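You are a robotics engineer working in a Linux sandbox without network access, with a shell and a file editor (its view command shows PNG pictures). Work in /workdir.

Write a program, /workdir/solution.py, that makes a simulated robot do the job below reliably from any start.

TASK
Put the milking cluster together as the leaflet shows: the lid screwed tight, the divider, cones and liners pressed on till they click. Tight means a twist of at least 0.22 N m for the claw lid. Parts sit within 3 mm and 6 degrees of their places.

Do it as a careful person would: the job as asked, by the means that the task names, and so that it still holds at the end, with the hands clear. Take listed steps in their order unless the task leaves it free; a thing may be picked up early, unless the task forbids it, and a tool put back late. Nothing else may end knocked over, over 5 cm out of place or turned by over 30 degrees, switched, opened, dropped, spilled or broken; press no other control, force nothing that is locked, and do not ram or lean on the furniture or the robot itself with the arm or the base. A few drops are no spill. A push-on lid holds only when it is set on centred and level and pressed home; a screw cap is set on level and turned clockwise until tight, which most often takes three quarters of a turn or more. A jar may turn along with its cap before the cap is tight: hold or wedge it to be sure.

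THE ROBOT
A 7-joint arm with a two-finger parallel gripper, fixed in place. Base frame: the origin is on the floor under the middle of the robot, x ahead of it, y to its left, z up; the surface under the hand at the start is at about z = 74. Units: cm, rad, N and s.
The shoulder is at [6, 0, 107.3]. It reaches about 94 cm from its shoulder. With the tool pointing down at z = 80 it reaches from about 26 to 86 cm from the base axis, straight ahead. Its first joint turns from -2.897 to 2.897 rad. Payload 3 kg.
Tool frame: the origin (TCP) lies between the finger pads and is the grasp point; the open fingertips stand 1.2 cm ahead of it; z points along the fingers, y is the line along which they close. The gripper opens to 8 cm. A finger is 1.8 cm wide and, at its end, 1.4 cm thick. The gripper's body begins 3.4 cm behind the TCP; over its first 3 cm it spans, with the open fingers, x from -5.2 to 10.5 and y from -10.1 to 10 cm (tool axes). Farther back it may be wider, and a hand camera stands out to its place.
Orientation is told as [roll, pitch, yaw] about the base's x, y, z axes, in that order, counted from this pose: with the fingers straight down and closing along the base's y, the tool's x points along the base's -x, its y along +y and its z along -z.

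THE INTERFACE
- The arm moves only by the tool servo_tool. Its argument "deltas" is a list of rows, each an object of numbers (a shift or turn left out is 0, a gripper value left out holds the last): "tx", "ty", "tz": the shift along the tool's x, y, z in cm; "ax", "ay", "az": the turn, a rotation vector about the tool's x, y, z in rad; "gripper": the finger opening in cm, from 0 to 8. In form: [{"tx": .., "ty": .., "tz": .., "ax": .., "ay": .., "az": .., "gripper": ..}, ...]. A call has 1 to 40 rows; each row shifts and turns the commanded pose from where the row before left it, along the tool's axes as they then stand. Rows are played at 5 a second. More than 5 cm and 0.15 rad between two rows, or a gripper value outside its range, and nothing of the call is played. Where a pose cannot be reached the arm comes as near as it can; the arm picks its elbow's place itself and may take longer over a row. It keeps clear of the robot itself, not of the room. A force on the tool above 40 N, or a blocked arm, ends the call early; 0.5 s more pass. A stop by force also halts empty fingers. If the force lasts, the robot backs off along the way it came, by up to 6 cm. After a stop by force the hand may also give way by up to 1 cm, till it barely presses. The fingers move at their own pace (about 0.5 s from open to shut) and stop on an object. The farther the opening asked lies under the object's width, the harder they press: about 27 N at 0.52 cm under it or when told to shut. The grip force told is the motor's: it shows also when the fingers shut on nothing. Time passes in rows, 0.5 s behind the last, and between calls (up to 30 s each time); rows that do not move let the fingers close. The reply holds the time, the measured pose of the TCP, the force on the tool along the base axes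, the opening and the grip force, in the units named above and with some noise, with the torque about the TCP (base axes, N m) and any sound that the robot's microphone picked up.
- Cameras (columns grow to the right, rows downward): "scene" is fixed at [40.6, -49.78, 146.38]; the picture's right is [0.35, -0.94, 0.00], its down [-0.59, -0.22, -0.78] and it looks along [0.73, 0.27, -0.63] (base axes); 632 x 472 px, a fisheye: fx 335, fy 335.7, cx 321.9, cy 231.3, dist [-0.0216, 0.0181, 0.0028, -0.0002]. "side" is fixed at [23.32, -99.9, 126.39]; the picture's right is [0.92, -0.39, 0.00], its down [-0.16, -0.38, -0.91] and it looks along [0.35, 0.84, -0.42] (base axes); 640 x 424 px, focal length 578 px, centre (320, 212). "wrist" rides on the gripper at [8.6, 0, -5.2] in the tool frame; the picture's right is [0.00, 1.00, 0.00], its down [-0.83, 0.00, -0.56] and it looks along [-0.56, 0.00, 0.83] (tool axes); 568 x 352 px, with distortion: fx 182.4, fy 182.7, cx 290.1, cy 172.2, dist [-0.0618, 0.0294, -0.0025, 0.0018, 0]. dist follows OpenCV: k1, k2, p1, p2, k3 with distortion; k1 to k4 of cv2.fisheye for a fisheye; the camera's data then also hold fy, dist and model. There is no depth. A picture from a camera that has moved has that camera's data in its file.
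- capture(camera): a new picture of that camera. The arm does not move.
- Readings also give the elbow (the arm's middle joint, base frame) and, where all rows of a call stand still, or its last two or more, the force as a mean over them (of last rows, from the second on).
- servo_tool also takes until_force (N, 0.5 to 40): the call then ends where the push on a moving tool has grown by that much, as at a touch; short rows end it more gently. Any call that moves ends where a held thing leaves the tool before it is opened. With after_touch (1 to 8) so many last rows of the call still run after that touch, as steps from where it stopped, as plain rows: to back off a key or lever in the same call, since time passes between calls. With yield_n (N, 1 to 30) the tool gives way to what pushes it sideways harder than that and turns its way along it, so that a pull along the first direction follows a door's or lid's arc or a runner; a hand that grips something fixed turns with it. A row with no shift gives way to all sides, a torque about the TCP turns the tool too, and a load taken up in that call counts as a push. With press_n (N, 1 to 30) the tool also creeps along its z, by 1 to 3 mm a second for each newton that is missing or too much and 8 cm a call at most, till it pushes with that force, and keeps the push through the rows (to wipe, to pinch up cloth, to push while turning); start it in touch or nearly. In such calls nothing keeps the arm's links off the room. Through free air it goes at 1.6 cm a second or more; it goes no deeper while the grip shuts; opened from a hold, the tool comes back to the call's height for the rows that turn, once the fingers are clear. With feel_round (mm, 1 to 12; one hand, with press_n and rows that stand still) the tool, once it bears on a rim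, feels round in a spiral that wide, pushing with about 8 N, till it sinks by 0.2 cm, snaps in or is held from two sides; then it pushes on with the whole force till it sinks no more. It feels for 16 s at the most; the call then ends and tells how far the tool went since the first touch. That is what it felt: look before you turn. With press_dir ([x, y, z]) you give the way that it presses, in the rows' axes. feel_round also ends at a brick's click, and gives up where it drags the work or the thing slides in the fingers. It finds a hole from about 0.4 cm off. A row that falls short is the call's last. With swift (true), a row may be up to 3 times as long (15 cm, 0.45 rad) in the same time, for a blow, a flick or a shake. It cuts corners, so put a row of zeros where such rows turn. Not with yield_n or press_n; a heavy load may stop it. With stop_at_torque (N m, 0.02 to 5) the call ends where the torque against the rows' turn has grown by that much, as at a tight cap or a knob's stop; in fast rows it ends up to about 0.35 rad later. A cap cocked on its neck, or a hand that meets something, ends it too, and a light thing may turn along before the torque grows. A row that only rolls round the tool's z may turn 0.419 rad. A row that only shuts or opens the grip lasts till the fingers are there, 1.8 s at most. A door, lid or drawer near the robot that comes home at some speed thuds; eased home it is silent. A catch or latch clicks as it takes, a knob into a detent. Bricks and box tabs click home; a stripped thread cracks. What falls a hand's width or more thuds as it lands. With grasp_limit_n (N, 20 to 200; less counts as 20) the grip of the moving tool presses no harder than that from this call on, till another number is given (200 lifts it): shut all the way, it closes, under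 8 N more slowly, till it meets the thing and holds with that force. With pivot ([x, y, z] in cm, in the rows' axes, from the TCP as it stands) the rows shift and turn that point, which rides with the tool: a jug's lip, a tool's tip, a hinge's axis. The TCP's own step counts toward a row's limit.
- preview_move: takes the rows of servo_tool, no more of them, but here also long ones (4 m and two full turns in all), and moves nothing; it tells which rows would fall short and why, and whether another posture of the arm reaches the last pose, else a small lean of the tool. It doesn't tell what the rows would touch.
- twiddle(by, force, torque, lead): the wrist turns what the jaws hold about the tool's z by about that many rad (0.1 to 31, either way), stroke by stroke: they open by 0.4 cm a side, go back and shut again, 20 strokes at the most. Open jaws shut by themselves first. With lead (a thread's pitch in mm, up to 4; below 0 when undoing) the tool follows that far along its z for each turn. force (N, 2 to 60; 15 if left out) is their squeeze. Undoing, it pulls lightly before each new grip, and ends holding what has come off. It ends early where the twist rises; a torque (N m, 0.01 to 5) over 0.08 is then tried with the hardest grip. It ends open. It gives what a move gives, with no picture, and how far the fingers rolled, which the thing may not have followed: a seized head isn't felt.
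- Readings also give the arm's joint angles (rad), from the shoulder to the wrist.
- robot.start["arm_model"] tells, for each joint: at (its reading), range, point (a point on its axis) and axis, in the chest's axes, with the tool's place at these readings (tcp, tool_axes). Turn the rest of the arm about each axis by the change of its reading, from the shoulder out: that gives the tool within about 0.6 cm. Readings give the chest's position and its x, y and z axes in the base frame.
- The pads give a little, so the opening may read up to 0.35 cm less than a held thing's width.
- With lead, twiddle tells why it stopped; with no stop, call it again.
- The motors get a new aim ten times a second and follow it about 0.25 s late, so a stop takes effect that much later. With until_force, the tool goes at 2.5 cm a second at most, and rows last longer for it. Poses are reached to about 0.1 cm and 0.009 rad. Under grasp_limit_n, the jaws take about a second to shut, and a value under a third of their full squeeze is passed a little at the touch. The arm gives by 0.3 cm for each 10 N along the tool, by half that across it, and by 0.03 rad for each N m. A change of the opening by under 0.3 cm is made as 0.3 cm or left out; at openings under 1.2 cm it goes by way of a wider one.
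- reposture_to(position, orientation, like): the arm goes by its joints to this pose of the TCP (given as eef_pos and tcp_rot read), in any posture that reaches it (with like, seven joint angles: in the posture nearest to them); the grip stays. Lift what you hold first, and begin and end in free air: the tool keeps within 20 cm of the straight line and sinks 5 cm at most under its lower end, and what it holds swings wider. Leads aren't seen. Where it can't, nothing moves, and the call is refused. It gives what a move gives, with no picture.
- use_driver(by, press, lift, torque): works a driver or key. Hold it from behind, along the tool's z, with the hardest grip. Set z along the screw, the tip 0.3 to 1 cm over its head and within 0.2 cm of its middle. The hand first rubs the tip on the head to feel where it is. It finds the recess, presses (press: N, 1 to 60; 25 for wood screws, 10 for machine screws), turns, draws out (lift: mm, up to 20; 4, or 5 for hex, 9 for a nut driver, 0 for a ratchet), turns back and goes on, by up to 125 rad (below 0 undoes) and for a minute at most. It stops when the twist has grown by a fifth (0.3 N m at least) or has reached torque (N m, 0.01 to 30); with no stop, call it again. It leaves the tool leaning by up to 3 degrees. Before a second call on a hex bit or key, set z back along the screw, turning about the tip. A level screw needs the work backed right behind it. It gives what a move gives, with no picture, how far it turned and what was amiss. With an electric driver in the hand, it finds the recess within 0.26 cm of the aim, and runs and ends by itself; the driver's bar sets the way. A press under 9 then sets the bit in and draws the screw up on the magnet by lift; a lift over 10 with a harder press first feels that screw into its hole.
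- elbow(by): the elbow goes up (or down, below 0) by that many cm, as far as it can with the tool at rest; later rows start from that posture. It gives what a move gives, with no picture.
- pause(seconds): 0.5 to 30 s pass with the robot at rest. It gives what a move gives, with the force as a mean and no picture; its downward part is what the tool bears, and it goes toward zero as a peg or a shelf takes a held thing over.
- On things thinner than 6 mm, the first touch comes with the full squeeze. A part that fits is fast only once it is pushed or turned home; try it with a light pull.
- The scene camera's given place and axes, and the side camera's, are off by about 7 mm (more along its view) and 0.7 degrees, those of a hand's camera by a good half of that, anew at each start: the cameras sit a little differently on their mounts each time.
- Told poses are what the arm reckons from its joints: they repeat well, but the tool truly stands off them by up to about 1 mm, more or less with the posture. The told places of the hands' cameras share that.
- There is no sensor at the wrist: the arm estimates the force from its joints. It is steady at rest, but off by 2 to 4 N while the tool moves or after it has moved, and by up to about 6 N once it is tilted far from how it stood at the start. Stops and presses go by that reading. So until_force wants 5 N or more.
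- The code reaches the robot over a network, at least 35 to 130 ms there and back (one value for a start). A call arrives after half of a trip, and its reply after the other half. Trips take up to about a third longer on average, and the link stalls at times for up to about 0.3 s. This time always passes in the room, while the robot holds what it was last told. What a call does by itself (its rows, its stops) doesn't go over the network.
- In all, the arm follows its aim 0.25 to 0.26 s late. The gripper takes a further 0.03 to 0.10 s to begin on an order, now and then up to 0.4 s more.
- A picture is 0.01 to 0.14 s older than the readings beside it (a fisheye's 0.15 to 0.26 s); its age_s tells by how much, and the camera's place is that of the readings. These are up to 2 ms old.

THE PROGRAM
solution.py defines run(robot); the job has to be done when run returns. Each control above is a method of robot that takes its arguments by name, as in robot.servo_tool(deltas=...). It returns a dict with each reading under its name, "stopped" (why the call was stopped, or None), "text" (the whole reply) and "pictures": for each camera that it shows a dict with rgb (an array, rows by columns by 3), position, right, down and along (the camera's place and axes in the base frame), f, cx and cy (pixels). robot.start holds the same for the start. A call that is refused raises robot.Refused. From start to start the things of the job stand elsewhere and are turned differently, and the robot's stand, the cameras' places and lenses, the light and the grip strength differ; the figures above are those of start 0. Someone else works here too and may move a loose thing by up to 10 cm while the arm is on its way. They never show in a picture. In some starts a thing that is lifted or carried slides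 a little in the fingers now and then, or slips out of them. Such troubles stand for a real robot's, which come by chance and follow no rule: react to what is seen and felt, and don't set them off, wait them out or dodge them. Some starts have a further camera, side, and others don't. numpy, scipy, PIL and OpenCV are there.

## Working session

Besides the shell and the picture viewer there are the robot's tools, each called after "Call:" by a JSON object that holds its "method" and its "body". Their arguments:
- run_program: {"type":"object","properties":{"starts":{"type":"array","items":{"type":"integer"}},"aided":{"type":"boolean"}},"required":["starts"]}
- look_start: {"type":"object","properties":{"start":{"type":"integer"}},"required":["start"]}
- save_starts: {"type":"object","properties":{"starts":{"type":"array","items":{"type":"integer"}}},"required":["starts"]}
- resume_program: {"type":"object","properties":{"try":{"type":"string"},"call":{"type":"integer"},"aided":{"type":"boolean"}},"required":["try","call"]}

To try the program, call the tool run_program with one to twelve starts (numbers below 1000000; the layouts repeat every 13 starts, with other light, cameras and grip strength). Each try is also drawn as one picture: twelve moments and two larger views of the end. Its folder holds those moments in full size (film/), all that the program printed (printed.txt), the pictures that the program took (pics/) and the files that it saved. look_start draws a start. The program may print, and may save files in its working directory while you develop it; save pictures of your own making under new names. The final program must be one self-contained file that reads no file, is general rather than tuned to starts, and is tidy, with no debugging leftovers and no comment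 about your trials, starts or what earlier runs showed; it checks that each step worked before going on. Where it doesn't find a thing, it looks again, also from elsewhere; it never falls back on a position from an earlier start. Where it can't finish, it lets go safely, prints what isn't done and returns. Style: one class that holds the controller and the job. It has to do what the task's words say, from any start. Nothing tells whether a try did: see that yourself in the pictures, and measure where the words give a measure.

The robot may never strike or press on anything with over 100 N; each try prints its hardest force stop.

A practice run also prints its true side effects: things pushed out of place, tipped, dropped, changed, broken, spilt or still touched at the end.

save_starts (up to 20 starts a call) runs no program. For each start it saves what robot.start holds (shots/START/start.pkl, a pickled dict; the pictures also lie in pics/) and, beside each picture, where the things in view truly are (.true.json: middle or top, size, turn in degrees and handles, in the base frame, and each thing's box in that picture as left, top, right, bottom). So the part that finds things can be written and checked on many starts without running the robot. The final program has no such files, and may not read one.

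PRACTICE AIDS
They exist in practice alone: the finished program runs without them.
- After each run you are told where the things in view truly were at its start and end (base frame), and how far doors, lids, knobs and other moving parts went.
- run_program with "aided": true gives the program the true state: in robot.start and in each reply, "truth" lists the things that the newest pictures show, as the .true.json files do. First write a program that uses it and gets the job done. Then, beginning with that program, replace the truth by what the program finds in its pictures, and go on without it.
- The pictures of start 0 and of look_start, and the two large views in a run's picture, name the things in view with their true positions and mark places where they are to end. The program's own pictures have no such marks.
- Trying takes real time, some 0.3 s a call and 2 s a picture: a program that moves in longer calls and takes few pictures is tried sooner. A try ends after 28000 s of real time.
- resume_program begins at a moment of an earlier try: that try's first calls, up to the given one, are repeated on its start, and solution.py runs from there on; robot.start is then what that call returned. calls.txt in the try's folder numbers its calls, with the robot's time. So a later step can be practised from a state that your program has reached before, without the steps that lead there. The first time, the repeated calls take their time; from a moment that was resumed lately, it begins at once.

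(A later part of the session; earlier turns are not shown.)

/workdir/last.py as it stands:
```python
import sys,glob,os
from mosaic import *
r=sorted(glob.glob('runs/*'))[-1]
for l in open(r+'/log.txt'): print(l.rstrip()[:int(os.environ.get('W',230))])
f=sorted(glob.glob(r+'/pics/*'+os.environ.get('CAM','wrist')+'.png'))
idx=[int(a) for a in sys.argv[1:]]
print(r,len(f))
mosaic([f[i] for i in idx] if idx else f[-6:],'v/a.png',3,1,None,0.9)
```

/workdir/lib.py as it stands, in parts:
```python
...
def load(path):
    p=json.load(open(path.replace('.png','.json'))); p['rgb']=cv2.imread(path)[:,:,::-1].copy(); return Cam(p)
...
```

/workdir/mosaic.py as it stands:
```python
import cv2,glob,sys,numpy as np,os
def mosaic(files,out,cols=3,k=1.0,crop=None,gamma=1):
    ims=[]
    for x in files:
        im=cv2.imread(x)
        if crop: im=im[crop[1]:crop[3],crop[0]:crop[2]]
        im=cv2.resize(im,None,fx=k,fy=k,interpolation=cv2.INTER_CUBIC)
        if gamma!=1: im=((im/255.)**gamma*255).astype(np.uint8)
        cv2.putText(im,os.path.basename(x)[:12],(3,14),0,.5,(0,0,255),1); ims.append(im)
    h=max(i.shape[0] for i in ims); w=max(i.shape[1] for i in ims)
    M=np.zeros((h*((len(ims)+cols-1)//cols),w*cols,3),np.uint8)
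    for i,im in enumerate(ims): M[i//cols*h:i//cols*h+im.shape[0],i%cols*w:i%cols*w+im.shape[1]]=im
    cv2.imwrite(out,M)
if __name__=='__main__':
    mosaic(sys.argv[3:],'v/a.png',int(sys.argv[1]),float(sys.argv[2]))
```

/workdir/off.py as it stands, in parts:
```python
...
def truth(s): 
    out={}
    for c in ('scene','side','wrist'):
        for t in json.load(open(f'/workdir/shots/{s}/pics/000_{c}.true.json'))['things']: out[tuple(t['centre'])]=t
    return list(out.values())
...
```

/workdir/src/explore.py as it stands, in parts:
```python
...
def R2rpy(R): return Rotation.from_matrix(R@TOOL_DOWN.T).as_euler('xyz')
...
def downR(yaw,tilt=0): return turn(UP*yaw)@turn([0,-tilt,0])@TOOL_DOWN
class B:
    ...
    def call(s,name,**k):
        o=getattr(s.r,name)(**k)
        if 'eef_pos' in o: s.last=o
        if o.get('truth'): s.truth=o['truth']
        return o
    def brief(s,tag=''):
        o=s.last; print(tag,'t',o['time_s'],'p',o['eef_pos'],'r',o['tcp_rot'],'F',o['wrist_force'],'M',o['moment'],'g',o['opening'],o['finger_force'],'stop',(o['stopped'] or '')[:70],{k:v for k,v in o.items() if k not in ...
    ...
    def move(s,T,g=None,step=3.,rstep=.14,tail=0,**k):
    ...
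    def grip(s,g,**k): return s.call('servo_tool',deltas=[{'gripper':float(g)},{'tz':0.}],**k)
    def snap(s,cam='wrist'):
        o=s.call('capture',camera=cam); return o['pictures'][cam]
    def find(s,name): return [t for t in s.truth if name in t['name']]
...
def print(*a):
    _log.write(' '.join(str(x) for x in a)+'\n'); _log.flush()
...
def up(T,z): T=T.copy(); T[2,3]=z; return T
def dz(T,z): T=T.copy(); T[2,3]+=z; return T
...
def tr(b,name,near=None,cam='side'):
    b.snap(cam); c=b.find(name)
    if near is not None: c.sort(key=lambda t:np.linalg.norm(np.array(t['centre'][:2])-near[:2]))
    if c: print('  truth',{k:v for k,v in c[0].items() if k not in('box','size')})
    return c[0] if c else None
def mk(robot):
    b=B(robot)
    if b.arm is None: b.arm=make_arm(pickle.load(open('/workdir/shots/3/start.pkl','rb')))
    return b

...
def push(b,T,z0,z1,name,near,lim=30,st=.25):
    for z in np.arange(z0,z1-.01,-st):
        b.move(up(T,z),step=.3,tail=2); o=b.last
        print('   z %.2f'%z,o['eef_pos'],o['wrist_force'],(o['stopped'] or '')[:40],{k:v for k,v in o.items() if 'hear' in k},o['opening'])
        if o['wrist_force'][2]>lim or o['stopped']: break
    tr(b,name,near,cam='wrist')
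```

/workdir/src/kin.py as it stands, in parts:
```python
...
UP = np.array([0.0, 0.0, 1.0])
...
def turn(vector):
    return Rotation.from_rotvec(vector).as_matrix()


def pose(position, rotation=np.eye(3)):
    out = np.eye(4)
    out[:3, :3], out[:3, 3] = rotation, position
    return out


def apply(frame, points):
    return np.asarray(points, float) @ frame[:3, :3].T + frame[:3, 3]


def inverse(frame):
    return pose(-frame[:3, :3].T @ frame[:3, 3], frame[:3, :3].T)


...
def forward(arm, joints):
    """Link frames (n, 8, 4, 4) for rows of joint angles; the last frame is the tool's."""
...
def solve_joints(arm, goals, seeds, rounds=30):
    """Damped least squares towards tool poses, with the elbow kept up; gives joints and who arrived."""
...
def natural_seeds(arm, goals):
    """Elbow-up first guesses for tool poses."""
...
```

```bash
cd /workdir && sed -n '/^def run/,$p' runs/014_start3/solution.py; sed -n '165,183p' runs/014_start3/calls.txt
```

```text
def run(robot):
    b=mk(robot); C=np.array([67.04,2.02,74]); S=C+[-6.4,6.4,0]
    L=pose([60.85,21.2,74.91],turn(UP*np.arctan2(.47,.85))@turn([0,np.radians(77),0])); h=np.arctan2(.47,.85)
    H=apply(L,[0,0,8.35]); T=pose(H,downR(h)); b.grip(8); go(b,T,z=99); b.move(T,tail=1); b.brief('at'); b.snap(); b.grip(0); b.brief('grip'); tr(b,'liner',H,cam='wrist')
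    G=inverse(L)@T
    L2=pose([56,30,74.91+.1],turn(UP*(h+np.pi))@turn([0,np.radians(77),0])); T=L2@G; go(b,T,z=99); b.brief('lay'); tr(b,'liner',T[:3,3],cam='wrist'); b.grip(8); b.move(dz(T,8)); tr(b,'liner',T[:3,3],cam='wrist')
    L=dz(L2,-.1); h+=np.pi; H=apply(L,[0,0,8.35])
    R=turn(UP*h)@turn([0,.7,0])@downR(0); T=pose(H,R); print(R)
    b.jump(pose(H-R[:,2]*10,R)); b.move(T,tail=1); b.move(T,tail=1); b.brief('at liner'); b.snap(); b.snap('side'); b.grip(0); b.brief('grip'); tr(b,'liner',H,cam='wrist')
    G=inverse(L)@T
    b.move(dz(T,10)); b.brief('lift'); tr(b,'liner',H,cam='wrist'); b.move(up(b.T,103));
    P=pose(S+[0,0,19.5],turn(UP*0)); T=P@G; print(T); b.jump(T); b.move(T,tail=1); b.brief('over'); tr(b,'liner',S,cam='wrist'); b.snap('side')
    b.move(dz(T,-6),step=1); push(b,T,T[2,3]-6,T[2,3]-9.3,'liner',S,lim=28,st=.4); b.snap('side')
    b.grip(8); tr(b,'liner',S,cam='wrist'); b.move(dz(b.T,6)); tr(b,'liner',S,cam='wrist')
165 240.7 s capture
166 241.9 s servo_tool
167 243.0 s servo_tool
168 243.1 s capture
169 247.1 s servo_tool
170 248.0 s servo_tool
171 248.1 s capture
172 248.1 s capture
173 249.8 s servo_tool
174 249.8 s capture
175 251.2 s servo_tool
176 251.3 s capture
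177 253.8 s servo_tool
178 256.7 s servo_tool
179 256.8 s capture
180 256.8 s capture
181 258.4 s servo_tool
182 261.7 s servo_tool
183 263.2 s servo_tool
```

```bash
cd /workdir && cat >> src/explore.py <<'EOF'
def hop(b,T,seed=None,step=.7):
    q,ok=solve_joints(b.arm,T[None],natural_seeds(b.arm,T[None]) if seed is None else seed,80)
    if not ok[0]: print('no ik',T[:3,3]); return
    q0=np.array(b.last['joint angles']); n=int(np.ceil(np.abs(q[0]-q0).max()/step))
    for k in range(1,n+1):
        qq=q0+(q[0]-q0)*k/n; F=forward(b.arm,qq)[0,7] if k<n else T
        try: b.call('reposture_to',position=F[:3,3].tolist(),orientation=R2rpy(F[:3,:3]).tolist(),like=qq.tolist())
        except b.r.Refused as e: print('refused',k,n,e)
EOF
cat > e.py <<'EOF'
def run(robot):
    b=mk(robot); C=np.array([67.04,2.02,74]); S=C+[-6.4,6.4,0]; h=np.arctan2(.47,.85)+np.pi
    L=pose([56,30,74.91],turn(UP*h)@turn([0,np.radians(77),0])); H=apply(L,[0,0,8.35])
    R=turn(UP*h)@turn([0,.7,0])@downR(0); T=pose(H,R); G=inverse(L)@T
    b.move(up(b.T,108))
    P=pose(S+[0,0,21.5],turn(UP*0)); T=P@G; print(T); hop(b,T); b.move(T,tail=1); b.brief('over'); b.snap(); t=tr(b,'liner',S,cam='side')
    b.move(dz(T,-6),step=1); tr(b,'liner',S,cam='side'); push(b,T,T[2,3]-7,T[2,3]-10.2,'liner',S,lim=8,st=.4); b.snap('side')
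    b.grip(8); tr(b,'liner',S,cam='wrist'); b.move(dz(b.T,6)); tr(b,'liner',S,cam='wrist'); b.snap('side')
    T=pose(S+[0,0,27],downR(0)); hop(b,T); b.grip(2.4); b.snap()
    push(b,T,97.6,94,'liner',S,lim=38,st=.25); b.move(dz(b.T,5)); tr(b,'liner',S,cam='wrist'); b.snap('side'); tr(b,'shell',S,cam='wrist')
EOF
cat src/kin.py src/explore.py e.py > solution.py
```

```text
(no output)
```

Call:
{"method": "resume_program", "body": {"try": "014_start3", "call": 177, "aided": true}}

```text
start 3: the program ran to its end; ended at 295 s after 43 calls; force stops 0; side effects: none; picture: runs/016_start3/film.png
truly, at the start (base frame, cm): valve ball middle [53.3, 46.2, 75.0], turned -71.0 degrees; claw seal middle [77.7, 39.3, 75.8], turned -92.0 degrees; teat cup shell middle [75.5, -49.7, 79.9], turned 105.0 degrees; teat cup shell middle [54.3, -11.0, 79.9], turned 165.0 degrees; teat cup shell middle [54.3, -26.1, 79.9], turned 85.0 degrees; teat cup shell middle [62.6, -44.2, 79.9], turned -3.0 degrees; claw lid middle [79.1, 20.1, 76.8], turned 15.0 degrees; air divider middle [81.4, 4.2, 75.1], turned 51.0 degrees; amber sight cone middle [60.5, 25.0, 76.1], turned -52.0 degrees; teat cup liner middle [64.7, 23.7, 76.1], turned 153.0 degrees; amber sight cone middle [54.9, 53.5, 76.1], turned 117.0 degrees; teat cup liner middle [79.4, -8.7, 76.1], turned -153.0 degrees; amber sight cone middle [80.4, 11.4, 76.1], turned 79.0 degrees; teat cup liner middle [70.2, -24.6, 76.3], turned -19.0 degrees; amber sight cone middle [67.3, 34.5, 76.1], turned -91.0 degrees; teat cup liner middle [66.8, -34.9, 76.1], turned -169.0 degrees
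truly, at the end (base frame, cm): claw seal middle [67.1, 2.0, 78.7], turned -86.0 degrees; teat cup shell middle [75.5, -49.7, 79.9], turned 105.0 degrees; teat cup shell middle [60.0, 8.4, 86.4], turned -86.0 degrees; teat cup shell middle [54.3, -26.1, 79.9], turned 85.0 degrees; teat cup shell middle [62.6, -44.2, 79.9], turned -3.0 degrees; claw lid middle [67.0, 2.0, 80.9], turned -178.0 degrees; air divider middle [67.0, 2.0, 83.0], turned -1.0 degrees; amber sight cone middle [60.6, 8.4, 80.2], turned -47.0 degrees; teat cup liner middle [49.0, 11.8, 76.1], turned -128.0 degrees; amber sight cone middle [54.9, 53.5, 76.1], turned 117.0 degrees; teat cup liner middle [79.4, -8.7, 76.1], turned -153.0 degrees; amber sight cone middle [80.4, 11.4, 76.1], turned 79.0 degrees; teat cup liner middle [70.2, -24.6, 76.3], turned -19.0 degrees; amber sight cone middle [67.3, 34.5, 76.1], turned -91.0 degrees; teat cup liner middle [66.8, -34.9, 76.1], turned -169.0 degrees; white parts board middle [77.4, 30.3, 74.8], turned -92.0 degrees
```

```bash
cd /workdir && CAM=side python last.py -5 -4 -3 -2 -1
```

```text
[[ -0.8    0.     0.6   60.64]
 [ -0.     1.    -0.     8.42]
 [ -0.6   -0.    -0.8  103.85]
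 [  0.     0.     0.     1.  ]]
over t 262.8 p [60.58, 8.41, 103.88] r [0.004, -0.642, -0.004] F [0.3, -1.8, 1.4] M [0.43, 0.02, 0.19] g 3.6 26.4 stop  {'stops so far': '1, the hardest at 43 N'}
  truth {'name': 'teat cup liner', 'centre': [60.0, 8.4, 100.0], 'yaw': 167.0, 'tilt': 7, 'foot_top_z': [94.8, 105.2]}
  truth {'name': 'teat cup liner', 'centre': [60.2, 8.5, 96.5], 'yaw': 167.0, 'tilt': 22, 'foot_top_z': [90.8, 102.1]}
   z 96.85 [60.29, 8.29, 95.77] [1.4, 1.2, 1.3] stopped in row 9: the held thing left th {} 0.0
  truth {'name': 'teat cup liner', 'centre': [64.1, 17.4, 79.3], 'yaw': 170.0, 'tilt': 94, 'foot_top_z': [75.8, 82.7]}
  truth {'name': 'teat cup liner', 'centre': [49.0, 11.8, 76.1], 'yaw': -128.0, 'tilt': 77, 'foot_top_z': [71.9, 80.3]}
  truth {'name': 'teat cup liner', 'centre': [49.0, 11.8, 76.1], 'yaw': -128.0, 'tilt': 77, 'foot_top_z': [71.9, 80.3]}
   z 97.60 [60.68, 8.45, 97.62] [1.1, -0.2, 1.4]  {} 2.42
   z 97.35 [60.59, 8.38, 97.39] [0.7, -0.2, 1.4]  {} 2.42
   z 97.10 [60.67, 8.46, 97.07] [1.2, 0.5, 1.0]  {} 2.42
   z 96.85 [60.59, 8.38, 96.87] [1.2, 0.7, 0.6]  {} 2.42
   z 96.60 [60.7, 8.42, 96.53] [0.3, -0.2, 1.0]  {} 2.42
   z 96.35 [60.63, 8.39, 96.45] [0.7, -0.3, 0.9]  {} 2.42
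   z 96.10 [60.63, 8.45, 96.08] [0.9, -0.2, 0.8]  {} 2.42
   z 95.85 [60.61, 8.45, 95.84] [1.3, -0.4, 0.3]  {} 2.42
   z 95.60 [60.65, 8.44, 95.58] [0.9, 0.6, 1.0]  {} 2.42
   z 95.35 [60.64, 8.4, 95.39] [0.8, 0.2, 1.3]  {} 2.42
   z 95.10 [60.64, 8.42, 95.09] [1.9, -0.1, 1.5]  {} 2.42
   z 94.85 [60.66, 8.42, 94.84] [0.6, -0.2, 1.1]  {} 2.42
   z 94.60 [60.64, 8.41, 94.59] [0.2, 0.3, 1.6]  {} 2.42
   z 94.35 [60.62, 8.38, 94.31] [0.6, 0.4, 2.2]  {} 2.42
   z 94.10 [60.63, 8.4, 94.14] [0.9, -0.2, 2.2]  {} 2.42
  truth {'name': 'teat cup liner', 'centre': [49.0, 11.8, 76.1], 'yaw': -128.0, 'tilt': 77, 'foot_top_z': [71.9, 80.3]}
  truth {'name': 'teat cup liner', 'centre': [49.0, 11.8, 76.1], 'yaw': -128.0, 'tilt': 77, 'foot_top_z': [71.9, 80.3]}
  truth {'name': 'teat cup shell', 'centre': [60.0, 8.4, 86.4], 'yaw': -86.0, 'tilt': 0, 'foot_top_z': [80.5, 92.3]}
runs/016_start3 5
```

```bash
cd /workdir && ls runs/016_start3/pics && python -c "
from mosaic import *
import glob
f=sorted(glob.glob('runs/016_start3/pics/*side.png'))
mosaic(f[:2],'v/a.png',2,3,(150,60,400,300),.8)
f=sorted(glob.glob('runs/016_start3/pics/*wrist.png'))
mosaic(f[:1],'v/b.png',1,2,None,.7)
"
```

```text
223_wrist.json
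223_wrist.png
224_side.json
224_side.png
226_side.json
226_side.png
228_wrist.json
228_wrist.png
229_side.json
229_side.png
231_wrist.json
231_wrist.png
233_wrist.json
233_wrist.png
234_side.json
234_side.png
238_wrist.json
238_wrist.png
256_wrist.json
256_wrist.png
258_wrist.json
258_wrist.png
259_side.json
259_side.png
260_wrist.json
260_wrist.png
```

View /workdir/v/a.png

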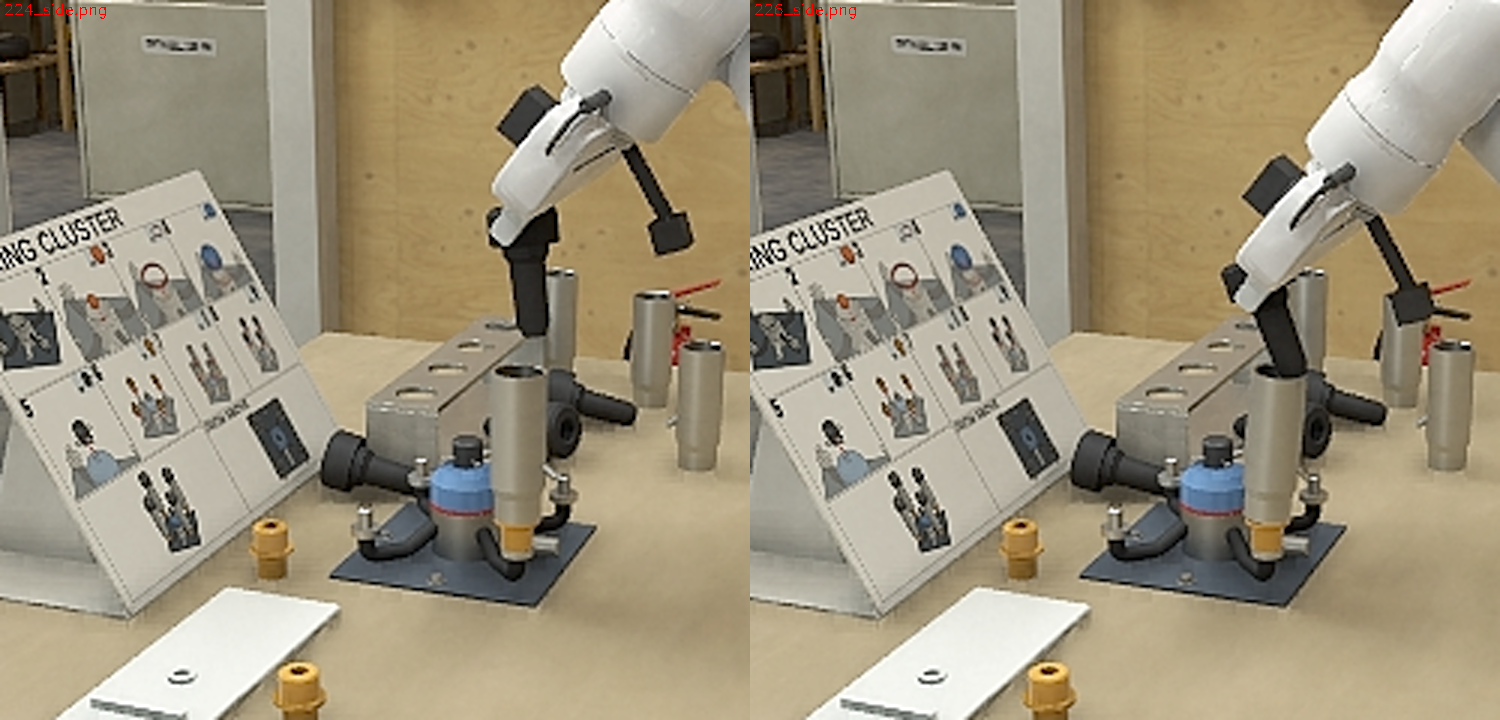

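View /workdir/v/b.png

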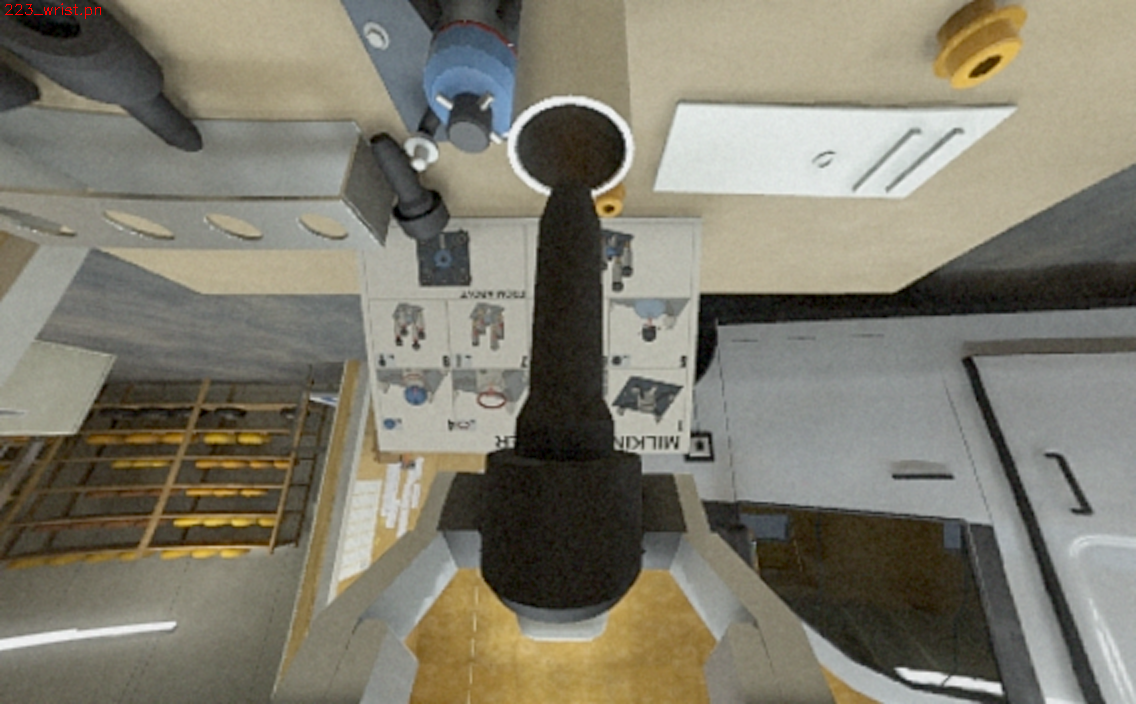

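```bash
cd /workdir && cat > e.py <<'EOF'
def run(robot):
    b=mk(robot); C=np.array([67.04,2.02,74]); S=C+[-6.4,6.4,0]; h=np.arctan2(.47,.85)+np.pi
    L=pose([56,30,74.91],turn(UP*h)@turn([0,np.radians(77),0])); H=apply(L,[0,0,8.35])
    R=turn(UP*h)@turn([0,.7,0])@downR(0); T=pose(H,R); G=inverse(L)@T
    tr(b,'liner',H,cam='wrist')
    b.move(up(b.T,108)); tr(b,'liner',H,cam='wrist')
    P=pose(S+[0,0,21.5],turn(UP*0)); T=P@G; T[:3,:3]=turn([0,-.12,0])@T[:3,:3]; T[0,3]+=.1; print(T); hop(b,T); b.move(T,tail=1); b.brief('over'); b.snap(); t=tr(b,'liner',S,cam='side')
    b.move(dz(T,-6),step=1); tr(b,'liner',S,cam='side'); b.snap()
    b.grip(8); b.brief('open'); tr(b,'liner',S,cam='wrist'); b.move(dz(b.T,6)); tr(b,'liner',S,cam='wrist'); b.snap('side')
    T=pose(S+[0,0,27],downR(0)); hop(b,T); b.grip(2.4); b.snap()
    push(b,T,98.1,94,'liner',S,lim=38,st=.25); b.move(dz(b.T,5)); tr(b,'liner',S,cam='wrist'); b.snap('side'); tr(b,'shell',S,cam='wrist')
EOF
cat src/kin.py src/explore.py e.py > solution.py
```

```text
(no output)
```

Call:
{"method": "resume_program", "body": {"try": "014_start3", "call": 177, "aided": true}}

```text
start 3: the program ran to its end; ended at 297 s after 45 calls; force stops 0; side effects: none; picture: runs/017_start3/film.png
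truly, at the start (base frame, cm): valve ball middle [53.3, 46.2, 75.0], turned -71.0 degrees; claw seal middle [77.7, 39.3, 75.8], turned -92.0 degrees; teat cup shell middle [75.5, -49.7, 79.9], turned 105.0 degrees; teat cup shell middle [54.3, -11.0, 79.9], turned 165.0 degrees; teat cup shell middle [54.3, -26.1, 79.9], turned 85.0 degrees; teat cup shell middle [62.6, -44.2, 79.9], turned -3.0 degrees; claw lid middle [79.1, 20.1, 76.8], turned 15.0 degrees; air divider middle [81.4, 4.2, 75.1], turned 51.0 degrees; amber sight cone middle [60.5, 25.0, 76.1], turned -52.0 degrees; teat cup liner middle [64.7, 23.7, 76.1], turned 153.0 degrees; amber sight cone middle [54.9, 53.5, 76.1], turned 117.0 degrees; teat cup liner middle [79.4, -8.7, 76.1], turned -153.0 degrees; amber sight cone middle [80.4, 11.4, 76.1], turned 79.0 degrees; teat cup liner middle [70.2, -24.6, 76.3], turned -19.0 degrees; amber sight cone middle [67.3, 34.5, 76.1], turned -91.0 degrees; teat cup liner middle [66.8, -34.9, 76.1], turned -169.0 degrees
truly, at the end (base frame, cm): claw seal middle [67.1, 2.0, 78.7], turned -86.0 degrees; teat cup shell middle [75.5, -49.7, 79.9], turned 105.0 degrees; teat cup shell middle [60.0, 8.4, 86.4], turned -84.0 degrees; teat cup shell middle [54.3, -26.1, 79.9], turned 85.0 degrees; teat cup shell middle [62.6, -44.2, 79.9], turned -3.0 degrees; claw lid middle [67.0, 2.0, 80.9], turned -178.0 degrees; air divider middle [67.0, 2.0, 83.0], turned -1.0 degrees; amber sight cone middle [60.6, 8.4, 80.2], turned -47.0 degrees; teat cup liner middle [85.0, 35.3, 76.5], turned 106.0 degrees; amber sight cone middle [54.9, 53.5, 76.1], turned 117.0 degrees; teat cup liner middle [79.4, -8.7, 76.1], turned -153.0 degrees; amber sight cone middle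 [80.4, 11.4, 76.1], turned 79.0 degrees; teat cup liner middle [70.2, -24.6, 76.3], turned -19.0 degrees; amber sight cone middle [67.3, 34.5, 76.1], turned -91.0 degrees; teat cup liner middle [66.8, -34.9, 76.1], turned -169.0 degrees; white parts board middle [77.5, 30.4, 74.8], turned -92.0 degrees
```

```bash
cd /workdir && CAM=side python last.py -4 -3 -2 -1
```

```text
  truth {'name': 'teat cup liner', 'centre': [52.3, 27.8, 102.3], 'yaw': -12.0, 'tilt': 77, 'foot_top_z': [98.1, 106.5]}
  truth {'name': 'teat cup liner', 'centre': [52.2, 27.9, 107.3], 'yaw': -12.0, 'tilt': 77, 'foot_top_z': [103.1, 111.5]}
[[ -0.72   0.     0.69  60.74]
 [ -0.     1.    -0.     8.42]
 [ -0.69  -0.    -0.72 103.85]
 [  0.     0.     0.     1.  ]]
over t 263.7 p [60.74, 8.39, 103.84] r [-0.002, -0.765, 0.0] F [0.3, -0.6, 0.7] M [0.37, -0.05, -0.03] g 3.6 26.9 stop  {'stops so far': '1, the hardest at 43 N'}
  truth {'name': 'teat cup liner', 'centre': [60.0, 8.3, 99.8], 'yaw': 168.0, 'tilt': 9, 'foot_top_z': [94.5, 105.1]}
  truth {'name': 'teat cup liner', 'centre': [60.2, 8.3, 96.4], 'yaw': 167.0, 'tilt': 25, 'foot_top_z': [90.7, 102.2]}
open t 268.2 p [61.24, 8.37, 99.13] r [-0.002, -0.779, -0.004] F [1.0, -0.1, 2.7] M [0.0, 0.04, 0.1] g 7.97 0.1 stop  {'mean force': [1.16, 0.02, 2.9], 'heard': 'thud', 'stops so far': '1, the hardest at 43 N'}
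  truth {'name': 'teat cup liner', 'centre': [76.7, 22.8, 77.0], 'yaw': 166.0, 'tilt': 78, 'foot_top_z': [72.5, 81.4]}
  truth {'name': 'teat cup liner', 'centre': [79.4, -8.7, 76.1], 'yaw': -153.0, 'tilt': 77, 'foot_top_z': [72.2, 80.1]}
   z 98.10 [60.6, 8.48, 98.09] [0.7, -0.1, 1.7]  {} 2.39
   z 97.85 [60.71, 8.38, 97.91] [0.3, -0.1, 2.0]  {} 2.39
   z 97.60 [60.6, 8.42, 97.54] [0.3, 0.5, 1.4]  {} 2.39
   z 97.35 [60.6, 8.42, 97.35] [-0.3, 0.5, 1.4]  {} 2.39
   z 97.10 [60.64, 8.42, 97.12] [-0.5, 0.7, 1.5]  {} 2.39
   z 96.85 [60.63, 8.4, 96.86] [0.3, 0.7, 0.6]  {} 2.39
   z 96.60 [60.62, 8.4, 96.63] [0.5, 0.7, 0.8]  {} 2.39
   z 96.35 [60.73, 8.49, 96.31] [0.6, 0.1, 0.8]  {} 2.39
   z 96.10 [60.59, 8.38, 96.07] [0.6, 1.1, 1.5]  {} 2.39
   z 95.85 [60.65, 8.41, 95.86] [1.1, 0.8, 1.4]  {} 2.39
   z 95.60 [60.66, 8.41, 95.63] [1.4, 0.6, 1.8]  {} 2.39
   z 95.35 [60.64, 8.45, 95.35] [1.0, -0.2, 1.5]  {} 2.39
   z 95.10 [60.67, 8.44, 95.08] [1.3, 0.2, 1.6]  {} 2.39
   z 94.85 [60.59, 8.41, 94.88] [1.2, 0.9, 2.0]  {} 2.39
   z 94.60 [60.67, 8.35, 94.59] [1.4, -0.5, 0.8]  {} 2.39
   z 94.35 [60.58, 8.44, 94.37] [1.6, -0.2, 1.3]  {} 2.39
   z 94.10 [60.68, 8.45, 94.06] [0.2, -0.8, 1.1]  {} 2.39
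  truth {'name': 'teat cup liner', 'centre': [79.4, -8.7, 76.1], 'yaw': -153.0, 'tilt': 77, 'foot_top_z': [72.2, 80.1]}
  truth {'name': 'teat cup liner', 'centre': [79.4, -8.7, 76.1], 'yaw': -153.0, 'tilt': 77, 'foot_top_z': [72.2, 80.1]}
  truth {'name': 'teat cup shell', 'centre': [60.0, 8.4, 86.4], 'yaw': -84.0, 'tilt': 0, 'foot_top_z': [80.5, 92.3]}
runs/017_start3 4
```

```bash
cd /workdir && cat > e.py <<'EOF'
def rel(b,tag):
    b.snap(); c=sorted(b.find('liner'),key=lambda t:np.linalg.norm(np.array(t['centre'])-b.p))[0]
    print(tag,b.p,b.last['tcp_rot'],'in tool',apply(inverse(b.T),c['centre']),c['tilt'],c['yaw'],b.last['wrist_force'],b.last['opening'],b.last['stopped'])
def run(robot):
    b=mk(robot); C=np.array([67.04,2.02,74]); S=C+[-6.4,6.4,0]; h=np.arctan2(.47,.85)+np.pi
    L=pose([56,30,74.91],turn(UP*h)@turn([0,np.radians(77),0])); H=apply(L,[0,0,8.35])
    R=turn(UP*h)@turn([0,.7,0])@downR(0); T=pose(H,R); G=inverse(L)@T
    rel(b,'a'); b.move(up(b.T,110)); rel(b,'b')
    P=pose(S+[0,0,28],turn(UP*0)); T=P@G
    q,ok=solve_joints(b.arm,T[None],natural_seeds(b.arm,T[None]),80); q0=np.array(b.last['joint angles']); n=8
    for k in range(1,n+1):
        qq=q0+(q[0]-q0)*k/n; F=forward(b.arm,qq)[0,7] if k<n else T
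        b.call('reposture_to',position=F[:3,3].tolist(),orientation=R2rpy(F[:3,:3]).tolist(),like=qq.tolist()); rel(b,k)
    b.snap('side')
    for z in (106,104,103,102,101,100,99,98):
        b.move(up(T,z),step=1,tail=1); rel(b,z)
    b.snap('side')
EOF
cat src/kin.py src/explore.py e.py > solution.py
```

```text
(no output)
```

Call:
{"method": "resume_program", "body": {"try": "014_start3", "call": 177, "aided": true}}

```text
start 3: the program ran to its end; ended at 275 s after 37 calls; force stops 0; side effects: wj liner0 is still touched; picture: runs/018_start3/film.png
truly, at the start (base frame, cm): valve ball middle [53.3, 46.2, 75.0], turned -71.0 degrees; claw seal middle [77.7, 39.3, 75.8], turned -92.0 degrees; teat cup shell middle [75.5, -49.7, 79.9], turned 105.0 degrees; teat cup shell middle [54.3, -11.0, 79.9], turned 165.0 degrees; teat cup shell middle [54.3, -26.1, 79.9], turned 85.0 degrees; teat cup shell middle [62.6, -44.2, 79.9], turned -3.0 degrees; claw lid middle [79.1, 20.1, 76.8], turned 15.0 degrees; air divider middle [81.4, 4.2, 75.1], turned 51.0 degrees; amber sight cone middle [60.5, 25.0, 76.1], turned -52.0 degrees; teat cup liner middle [64.7, 23.7, 76.1], turned 153.0 degrees; amber sight cone middle [54.9, 53.5, 76.1], turned 117.0 degrees; teat cup liner middle [79.4, -8.7, 76.1], turned -153.0 degrees; amber sight cone middle [80.4, 11.4, 76.1], turned 79.0 degrees; teat cup liner middle [70.2, -24.6, 76.3], turned -19.0 degrees; amber sight cone middle [67.3, 34.5, 76.1], turned -91.0 degrees; teat cup liner middle [66.8, -34.9, 76.1], turned -169.0 degrees
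truly, at the end (base frame, cm): claw seal middle [67.1, 2.0, 78.7], turned -86.0 degrees; teat cup shell middle [75.5, -49.7, 79.9], turned 105.0 degrees; teat cup shell middle [60.0, 8.4, 86.4], turned -89.0 degrees; teat cup shell middle [54.3, -26.1, 79.9], turned 85.0 degrees; teat cup shell middle [62.6, -44.2, 79.9], turned -3.0 degrees; claw lid middle [67.0, 2.0, 80.9], turned -178.0 degrees; air divider middle [67.0, 2.0, 83.0], turned -1.0 degrees; amber sight cone middle [60.6, 8.4, 80.2], turned -47.0 degrees; teat cup liner middle [60.6, 8.2, 94.1], turned 167.0 degrees; amber sight cone middle [54.9, 53.5, 76.1], turned 117.0 degrees; teat cup liner middle [79.4, -8.7, 76.1], turned -153.0 degrees; amber sight cone middle [80.4, 11.4, 76.1], turned 79.0 degrees; teat cup liner middle [70.2, -24.6, 76.3], turned -19.0 degrees; amber sight cone middle [67.3, 34.5, 76.1], turned -91.0 degrees; teat cup liner middle [66.8, -34.9, 76.1], turned -169.0 degrees; white parts board middle [77.4, 30.3, 74.8], turned -92.0 degrees
```

```bash
cd /workdir && CAM=side python last.py -2 -1
```

```text
a [ 48.81  26.03 103.06] [0.002, 0.696, -2.639] in tool [2.51 0.12 3.09] 77 -12.0 [-0.1, 0.0, 1.0] 3.6 None
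b [ 48.75  26.05 109.97] [0.003, 0.696, -2.637] in tool [2.47 0.13 3.07] 77 -12.0 [0.2, 0.4, 0.3] 3.6 None
1 [ 48.73  26.33 101.49] [-0.241, 0.442, -3.105] in tool [2.57 0.19 3.02] 63 -32.0 [0.4, 0.8, 1.0] 3.6 None
2 [48.77 24.9  94.74] [-0.265, 0.223, 2.777] in tool [2.6  0.12 3.06] 51 -49.0 [0.5, -1.6, 0.1] 3.6 None
3 [49.47 22.24 90.62] [-0.225, 0.117, 2.35] in tool [2.62 0.03 3.02] 45 -70.0 [0.5, 1.1, -0.2] 3.6 None
4 [51.4  18.87 89.48] [-0.227, 0.089, 1.903] in tool [ 2.61 -0.03  3.01] 43 -95.0 [-0.7, -0.1, 0.3] 3.6 None
5 [54.11 15.64 91.47] [-0.3, 0.026, 1.442] in tool [ 2.57 -0.06  2.99] 41 -123.0 [2.1, 0.4, -0.2] 3.6 None
6 [56.95 12.99 96.22] [-0.377, -0.148, 1.0] in tool [ 2.54 -0.02  3.1 ] 34 -148.0 [0.7, -0.5, -0.5] 3.6 None
7 [ 59.31  10.75 102.91] [-0.321, -0.421, 0.56] in tool [ 2.5  -0.06  3.01] 20 -170.0 [0.6, -1.6, -0.4] 3.6 None
8 [ 60.68   8.44 110.41] [-0.004, -0.642, 0.004] in tool [ 2.49 -0.13  3.02] 0 168.0 [-0.9, 0.8, 1.2] 3.6 None
106 [ 60.62   8.41 105.96] [0.009, -0.644, -0.002] in tool [ 2.41 -0.14  3.01] 0 168.0 [0.9, -0.2, 2.1] 3.6 None
104 [ 60.61   8.42 103.98] [0.0, -0.649, -0.005] in tool [ 2.43 -0.12  3.03] 0 167.0 [0.9, -1.0, 0.8] 3.6 None
103 [ 60.66   8.44 102.94] [-0.007, -0.64, 0.005] in tool [ 2.48 -0.12  3.07] 1 168.0 [0.4, -0.3, 0.5] 3.6 None
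102 [ 60.61   8.44 102.06] [0.0, -0.648, 0.002] in tool [ 2.42 -0.04  3.01] 0 168.0 [1.1, -0.3, 0.9] 3.6 None
101 [ 60.64   8.39 100.97] [0.007, -0.642, -0.004] in tool [ 2.43 -0.11  3.02] 0 168.0 [1.4, -0.4, 0.8] 3.6 None
100 [60.67  8.42 99.99] [-0.009, -0.641, 0.003] in tool [ 2.46 -0.09  3.02] 1 167.0 [0.2, -0.2, 1.0] 5.18 None
99 [60.58  8.44 99.  ] [0.005, -0.644, 0.0] in tool [ 2.41 -0.16  3.07] 0 167.0 [0.7, -0.2, 1.4] 5.27 None
98 [60.72  8.38 98.09] [-0.003, -0.651, -0.003] in tool [ 2.51 -0.17  3.1 ] 1 167.0 [1.4, -0.2, 0.4] 5.27 None
runs/018_start3 2
```

```bash
cd /workdir && tail -2 runs/018_start3/calls.txt && cat > e.py <<'EOF'
def run(robot):
    b=mk(robot); C=np.array([67.04,2.02,74]); S=C+[-6.4,6.4,0]
    b.grip(8); b.brief('open'); tr(b,'liner',S,cam='wrist'); b.move(dz(b.T,6)); tr(b,'liner',S,cam='wrist'); b.snap('side')
    T=pose(S+[0,0,28],downR(0)); b.move(T); b.grip(2.4); b.snap()
    push(b,T,98.1,94,'liner',S,lim=38,st=.25); b.move(dz(b.T,5)); tr(b,'liner',S,cam='wrist'); b.snap('side'); tr(b,'shell',S,cam='wrist')
EOF
cat src/kin.py src/explore.py e.py > solution.py
```

```text
213 275.2 s capture
214 275.2 s capture
```

Call:
{"method": "resume_program", "body": {"try": "018_start3", "call": 213, "aided": true}}

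```text
start 3: the program ran to its end; ended at 299 s after 25 calls; force stops 1, the hardest at 43 N; side effects: none; picture: runs/019_start3/film.png
truly, at the start (base frame, cm): valve ball middle [53.3, 46.2, 75.0], turned -71.0 degrees; claw seal middle [77.7, 39.3, 75.8], turned -92.0 degrees; teat cup shell middle [75.5, -49.7, 79.9], turned 105.0 degrees; teat cup shell middle [54.3, -11.0, 79.9], turned 165.0 degrees; teat cup shell middle [54.3, -26.1, 79.9], turned 85.0 degrees; teat cup shell middle [62.6, -44.2, 79.9], turned -3.0 degrees; claw lid middle [79.1, 20.1, 76.8], turned 15.0 degrees; air divider middle [81.4, 4.2, 75.1], turned 51.0 degrees; amber sight cone middle [60.5, 25.0, 76.1], turned -52.0 degrees; teat cup liner middle [64.7, 23.7, 76.1], turned 153.0 degrees; amber sight cone middle [54.9, 53.5, 76.1], turned 117.0 degrees; teat cup liner middle [79.4, -8.7, 76.1], turned -153.0 degrees; amber sight cone middle [80.4, 11.4, 76.1], turned 79.0 degrees; teat cup liner middle [70.2, -24.6, 76.3], turned -19.0 degrees; amber sight cone middle [67.3, 34.5, 76.1], turned -91.0 degrees; teat cup liner middle [66.8, -34.9, 76.1], turned -169.0 degrees
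truly, at the end (base frame, cm): claw seal middle [67.1, 2.0, 78.7], turned -86.0 degrees; teat cup shell middle [75.5, -49.7, 79.9], turned 105.0 degrees; teat cup shell middle [60.0, 8.4, 86.4], turned -89.0 degrees; teat cup shell middle [54.3, -26.1, 79.9], turned 85.0 degrees; teat cup shell middle [62.6, -44.2, 79.9], turned -3.0 degrees; claw lid middle [67.0, 2.0, 80.9], turned -178.0 degrees; air divider middle [67.0, 2.0, 83.0], turned -1.0 degrees; amber sight cone middle [60.6, 8.4, 80.2], turned -47.0 degrees; teat cup liner middle [60.6, 8.4, 90.2], turned 167.0 degrees; amber sight cone middle [54.9, 53.5, 76.1], turned 117.0 degrees; teat cup liner middle [79.4, -8.7, 76.1], turned -153.0 degrees; amber sight cone middle [80.4, 11.4, 76.1], turned 79.0 degrees; teat cup liner middle [70.2, -24.6, 76.3], turned -19.0 degrees; amber sight cone middle [67.3, 34.5, 76.1], turned -91.0 degrees; teat cup liner middle [66.8, -34.9, 76.1], turned -169.0 degrees; white parts board middle [77.4, 30.3, 74.8], turned -92.0 degrees
```

```bash
cd /workdir && python last.py
```

```text
open t 276.1 p [60.67, 8.38, 97.97] r [0.003, -0.644, -0.002] F [0.5, -0.2, 0.6] M [-0.03, -0.12, 0.12] g 7.97 0.1 stop  {'mean force': [0.51, -0.16, 0.43], 'stops so far': '1, the hardest at 43 N'}
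  truth {'name': 'teat cup liner', 'centre': [60.6, 8.4, 90.3], 'yaw': 168.0, 'tilt': 0, 'foot_top_z': [85.5, 95.2]}
  truth {'name': 'teat cup liner', 'centre': [60.6, 8.4, 90.3], 'yaw': 168.0, 'tilt': 0, 'foot_top_z': [85.5, 95.2]}
   z 98.10 [60.6, 8.35, 98.18] [1.3, -0.5, 1.2]  {} 2.36
   z 97.85 [60.61, 8.48, 97.84] [1.6, -0.7, 1.1]  {} 2.36
   z 97.60 [60.73, 8.37, 97.59] [1.0, 0.0, 1.5]  {} 2.36
   z 97.35 [60.63, 8.46, 97.32] [1.6, -0.2, 1.3]  {} 2.36
   z 97.10 [60.64, 8.46, 97.13] [2.2, -0.4, 1.3]  {} 2.36
   z 96.85 [60.59, 8.31, 96.85] [1.3, -0.6, 1.2]  {} 2.36
   z 96.60 [60.69, 8.49, 96.56] [0.9, -0.4, 2.2]  {} 2.36
   z 96.35 [60.56, 8.42, 96.37] [1.2, -0.2, 2.9]  {} 2.36
   z 96.10 [60.73, 8.4, 96.35] [-0.2, -0.6, 6.8]  {} 2.39
   z 95.85 [60.68, 8.41, 96.32] [-1.0, -1.3, 16.2]  {} 2.39
   z 95.60 [60.74, 8.42, 96.24] [-4.1, -1.0, 27.7]  {'heard': 'snap'} 2.39
   z 95.35 [60.84, 8.49, 96.25] [-0.7, 1.5, 4.2] stopped in row 4: the force on the tool  {} 2.39
  truth {'name': 'teat cup liner', 'centre': [60.6, 8.4, 90.2], 'yaw': 167.0, 'tilt': 0, 'foot_top_z': [85.3, 95.1]}
  truth {'name': 'teat cup liner', 'centre': [60.6, 8.4, 90.2], 'yaw': 167.0, 'tilt': 0, 'foot_top_z': [85.3, 95.0]}
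  truth {'name': 'teat cup shell', 'centre': [60.0, 8.4, 86.4], 'yaw': -89.0, 'tilt': 0, 'foot_top_z': [80.5, 92.3]}
runs/019_start3 7
```

View /workdir/v/a.png

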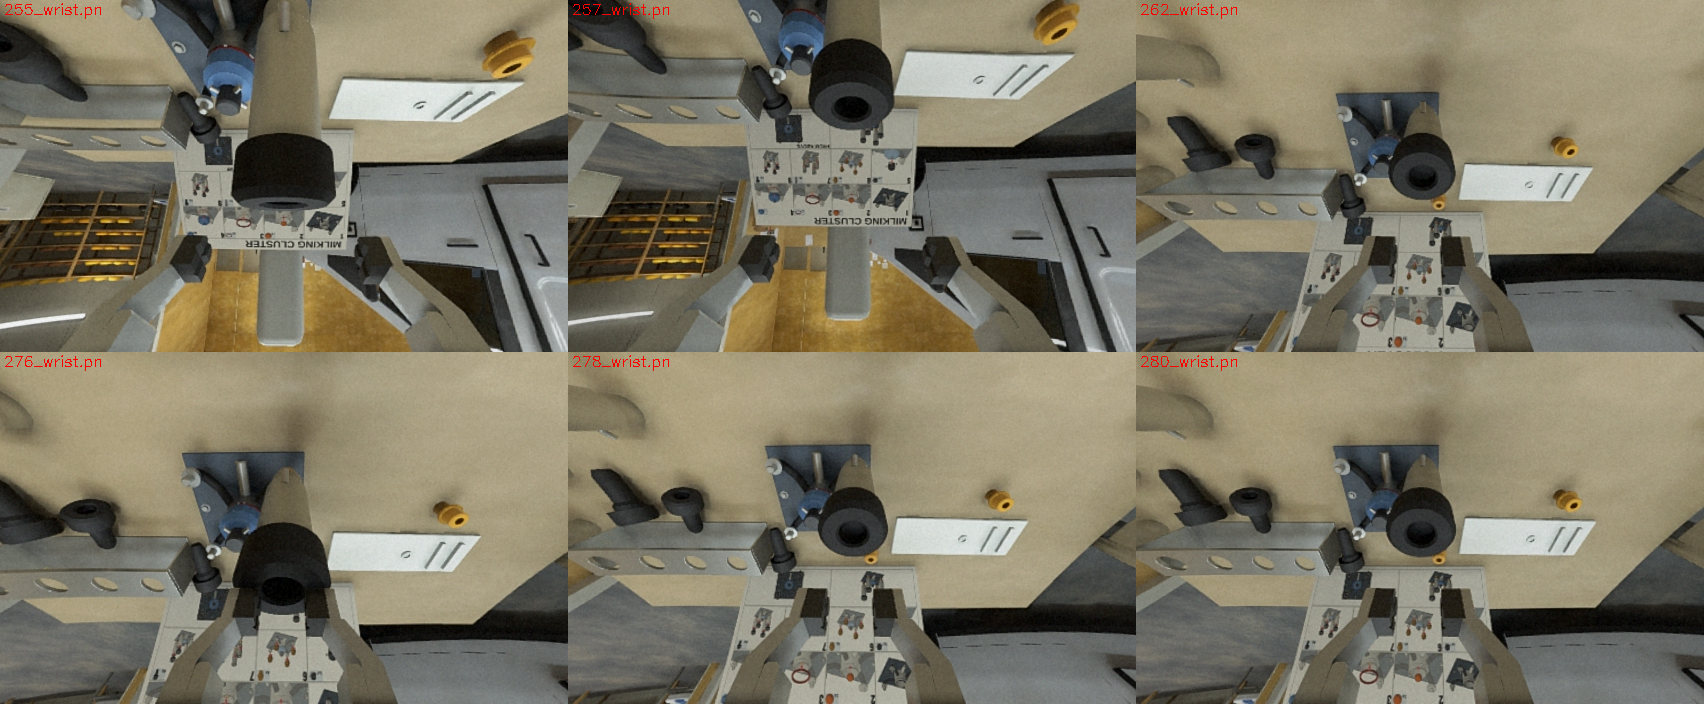

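```bash
cd /workdir
cat > c1.py <<'EOF'
exec(open('off.py').read())
for s in range(13):
    st=pickle.load(open(f'shots/{s}/start.pkl','rb')); T=truth(s)
    print(s,st['eef_pos'],st['chest position'],list(st['pictures']),'foot',sorted(set(t['foot_top_z'][0] for t in T if t['tilt']<2))[:3],'x',min(t['centre'][0] for t in T),max(t['centre'][0] for t in T),'y',min(t['centre'][1] for t in T),max(t['centre'][1] for t in T),len(T), np.round(st['pictures']['wrist']['f']),st['pictures']['wrist']['rgb'].shape)
print(st.keys()); print({k:v for k,v in st['pictures']['wrist'].items() if k!='rgb'}); print(st['arm_model'])
EOF
python c1.py
```

```text
0 [31.61, -21.74, 109.52] [-0.02, 0.01, 107.3] ['scene', 'wrist', 'side'] foot [74.0, 74.5, 75.6] x 47.2 88.4 y -56.7 34.6 16 182.0 (352, 568, 3)
1 [39.13, 28.65, 109.28] [0.02, 0.01, 107.31] ['scene', 'wrist', 'side'] foot [74.0, 74.5, 75.6] x 46.6 92.0 y -55.4 30.0 16 182.0 (352, 568, 3)
2 [46.18, 22.52, 100.14] [0.0, -0.01, 107.31] ['scene', 'wrist', 'side'] foot [74.0, 74.5, 75.6] x 44.3 82.0 y -35.1 47.9 16 182.0 (352, 568, 3)
3 [42.16, -23.99, 100.62] [0.01, 0.02, 107.29] ['scene', 'wrist', 'side'] foot [74.0, 74.8, 75.6] x 53.3 81.4 y -49.7 53.5 16 182.0 (352, 568, 3)
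4 [44.45, 11.25, 105.25] [-0.0, -0.02, 107.3] ['scene', 'wrist', 'side'] foot [74.0, 74.8, 75.6] x 49.0 85.1 y -39.8 53.4 16 182.0 (352, 568, 3)
5 [38.43, -27.37, 109.54] [-0.01, -0.01, 107.29] ['scene', 'wrist', 'side'] foot [74.0, 74.8, 75.6] x 42.3 83.9 y -53.3 42.1 16 182.0 (352, 568, 3)
6 [42.43, 23.54, 100.86] [0.0, 0.03, 107.31] ['scene', 'wrist', 'side'] foot [74.0, 74.5, 74.8] x 45.0 86.0 y -38.3 50.9 16 182.0 (352, 568, 3)
7 [46.6, 19.94, 108.8] [0.0, 0.01, 107.31] ['scene', 'wrist', 'side'] foot [74.0, 75.6] x 45.7 85.2 y -47.3 51.1 16 182.0 (352, 568, 3)
8 [41.28, 5.79, 101.09] [0.01, -0.02, 107.3] ['scene', 'wrist', 'side'] foot [74.0, 75.6] x 47.5 88.1 y -34.6 63.7 16 182.0 (352, 568, 3)
9 [43.08, 22.34, 104.37] [-0.01, 0.01, 107.3] ['scene', 'wrist', 'side'] foot [74.0, 74.8, 75.6] x 48.5 87.8 y -46.3 54.9 16 182.0 (352, 568, 3)
10 [48.48, -20.62, 101.48] [-0.01, 0.01, 107.3] ['scene', 'wrist', 'side'] foot [74.0, 74.5, 75.6] x 44.8 82.3 y -45.9 53.9 16 182.0 (352, 568, 3)
11 [37.32, 15.84, 110.68] [-0.01, -0.01, 107.3] ['scene', 'wrist', 'side'] foot [74.0, 75.6] x 53.0 84.0 y -62.9 39.3 16 182.0 (352, 568, 3)
12 [48.5, 25.51, 103.0] [0.02, -0.0, 107.3] ['scene', 'wrist', 'side'] foot [74.0, 74.5, 75.6] x 45.2 86.1 y -48.8 44.6 16 182.0 (352, 568, 3)
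dict_keys(['stopped', 'text', 'time_s', 'eef_pos', 'tcp_rot', 'wrist_force', 'moment', 'opening', 'finger_force', 'joint angles', 'elbow', 'chest position', 'chest axes', 'pictures', 'arm_model'])
{'position': array([ 39.81,  25.56, 108.18]), 'right': array([0., 1., 0.]), 'down': array([ 0.83, -0.  ,  0.56]), 'along': array([ 0.56, -0.  , -0.83]), 'f': 182.4, 'cx': 290.1, 'cy': 172.2, 'fy': 182.7, 'dist': array([-0.06,  0.03, -0.  ,  0.  ,  0.  ]), 'model': 'radial', 'age_s': 0.027}
{'at': [0.53896, -0.10577, 0.00209, 2.30506, 0.00017, 0.94248, 0.5414], 'range': [[-2.86234, 2.86234], [-1.72788, 1.72788], [-2.86234, 2.86234], [0.10472, 3.03687], [-2.86234, 2.86234], [-0.57596, 3.12414], [-3.64774, 2.07694]], 'point': [[6.0, 0.0, 0.0], [6.0, 0.0, 0.0], [3.14, -1.71, 31.42], [10.17, 2.51, 32.29], [40.96, 21.0, 16.39], [40.96, 21.0, 16.39], [48.5, 25.53, 5.69]], 'axis': [[0.0, 0.0, 1.0], [-0.5132, 0.8583, 0.0], [-0.0906, -0.0542, 0.9944], [-0.5149, 0.8572, -0.0002], [0.6935, 0.4165, -0.5879], [-0.5149, 0.8573, -0.0001], [0.0, -0.0001, -1.0]], 'slides': [False, False, False, False, False, False, False], 'tcp': [48.5, 25.53, -4.31], 'tool_axes': [[-1.0, 0.0005, 0.0], [0.0005, 1.0, -0.0001], [0.0, -0.0001, -1.0]]}
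```

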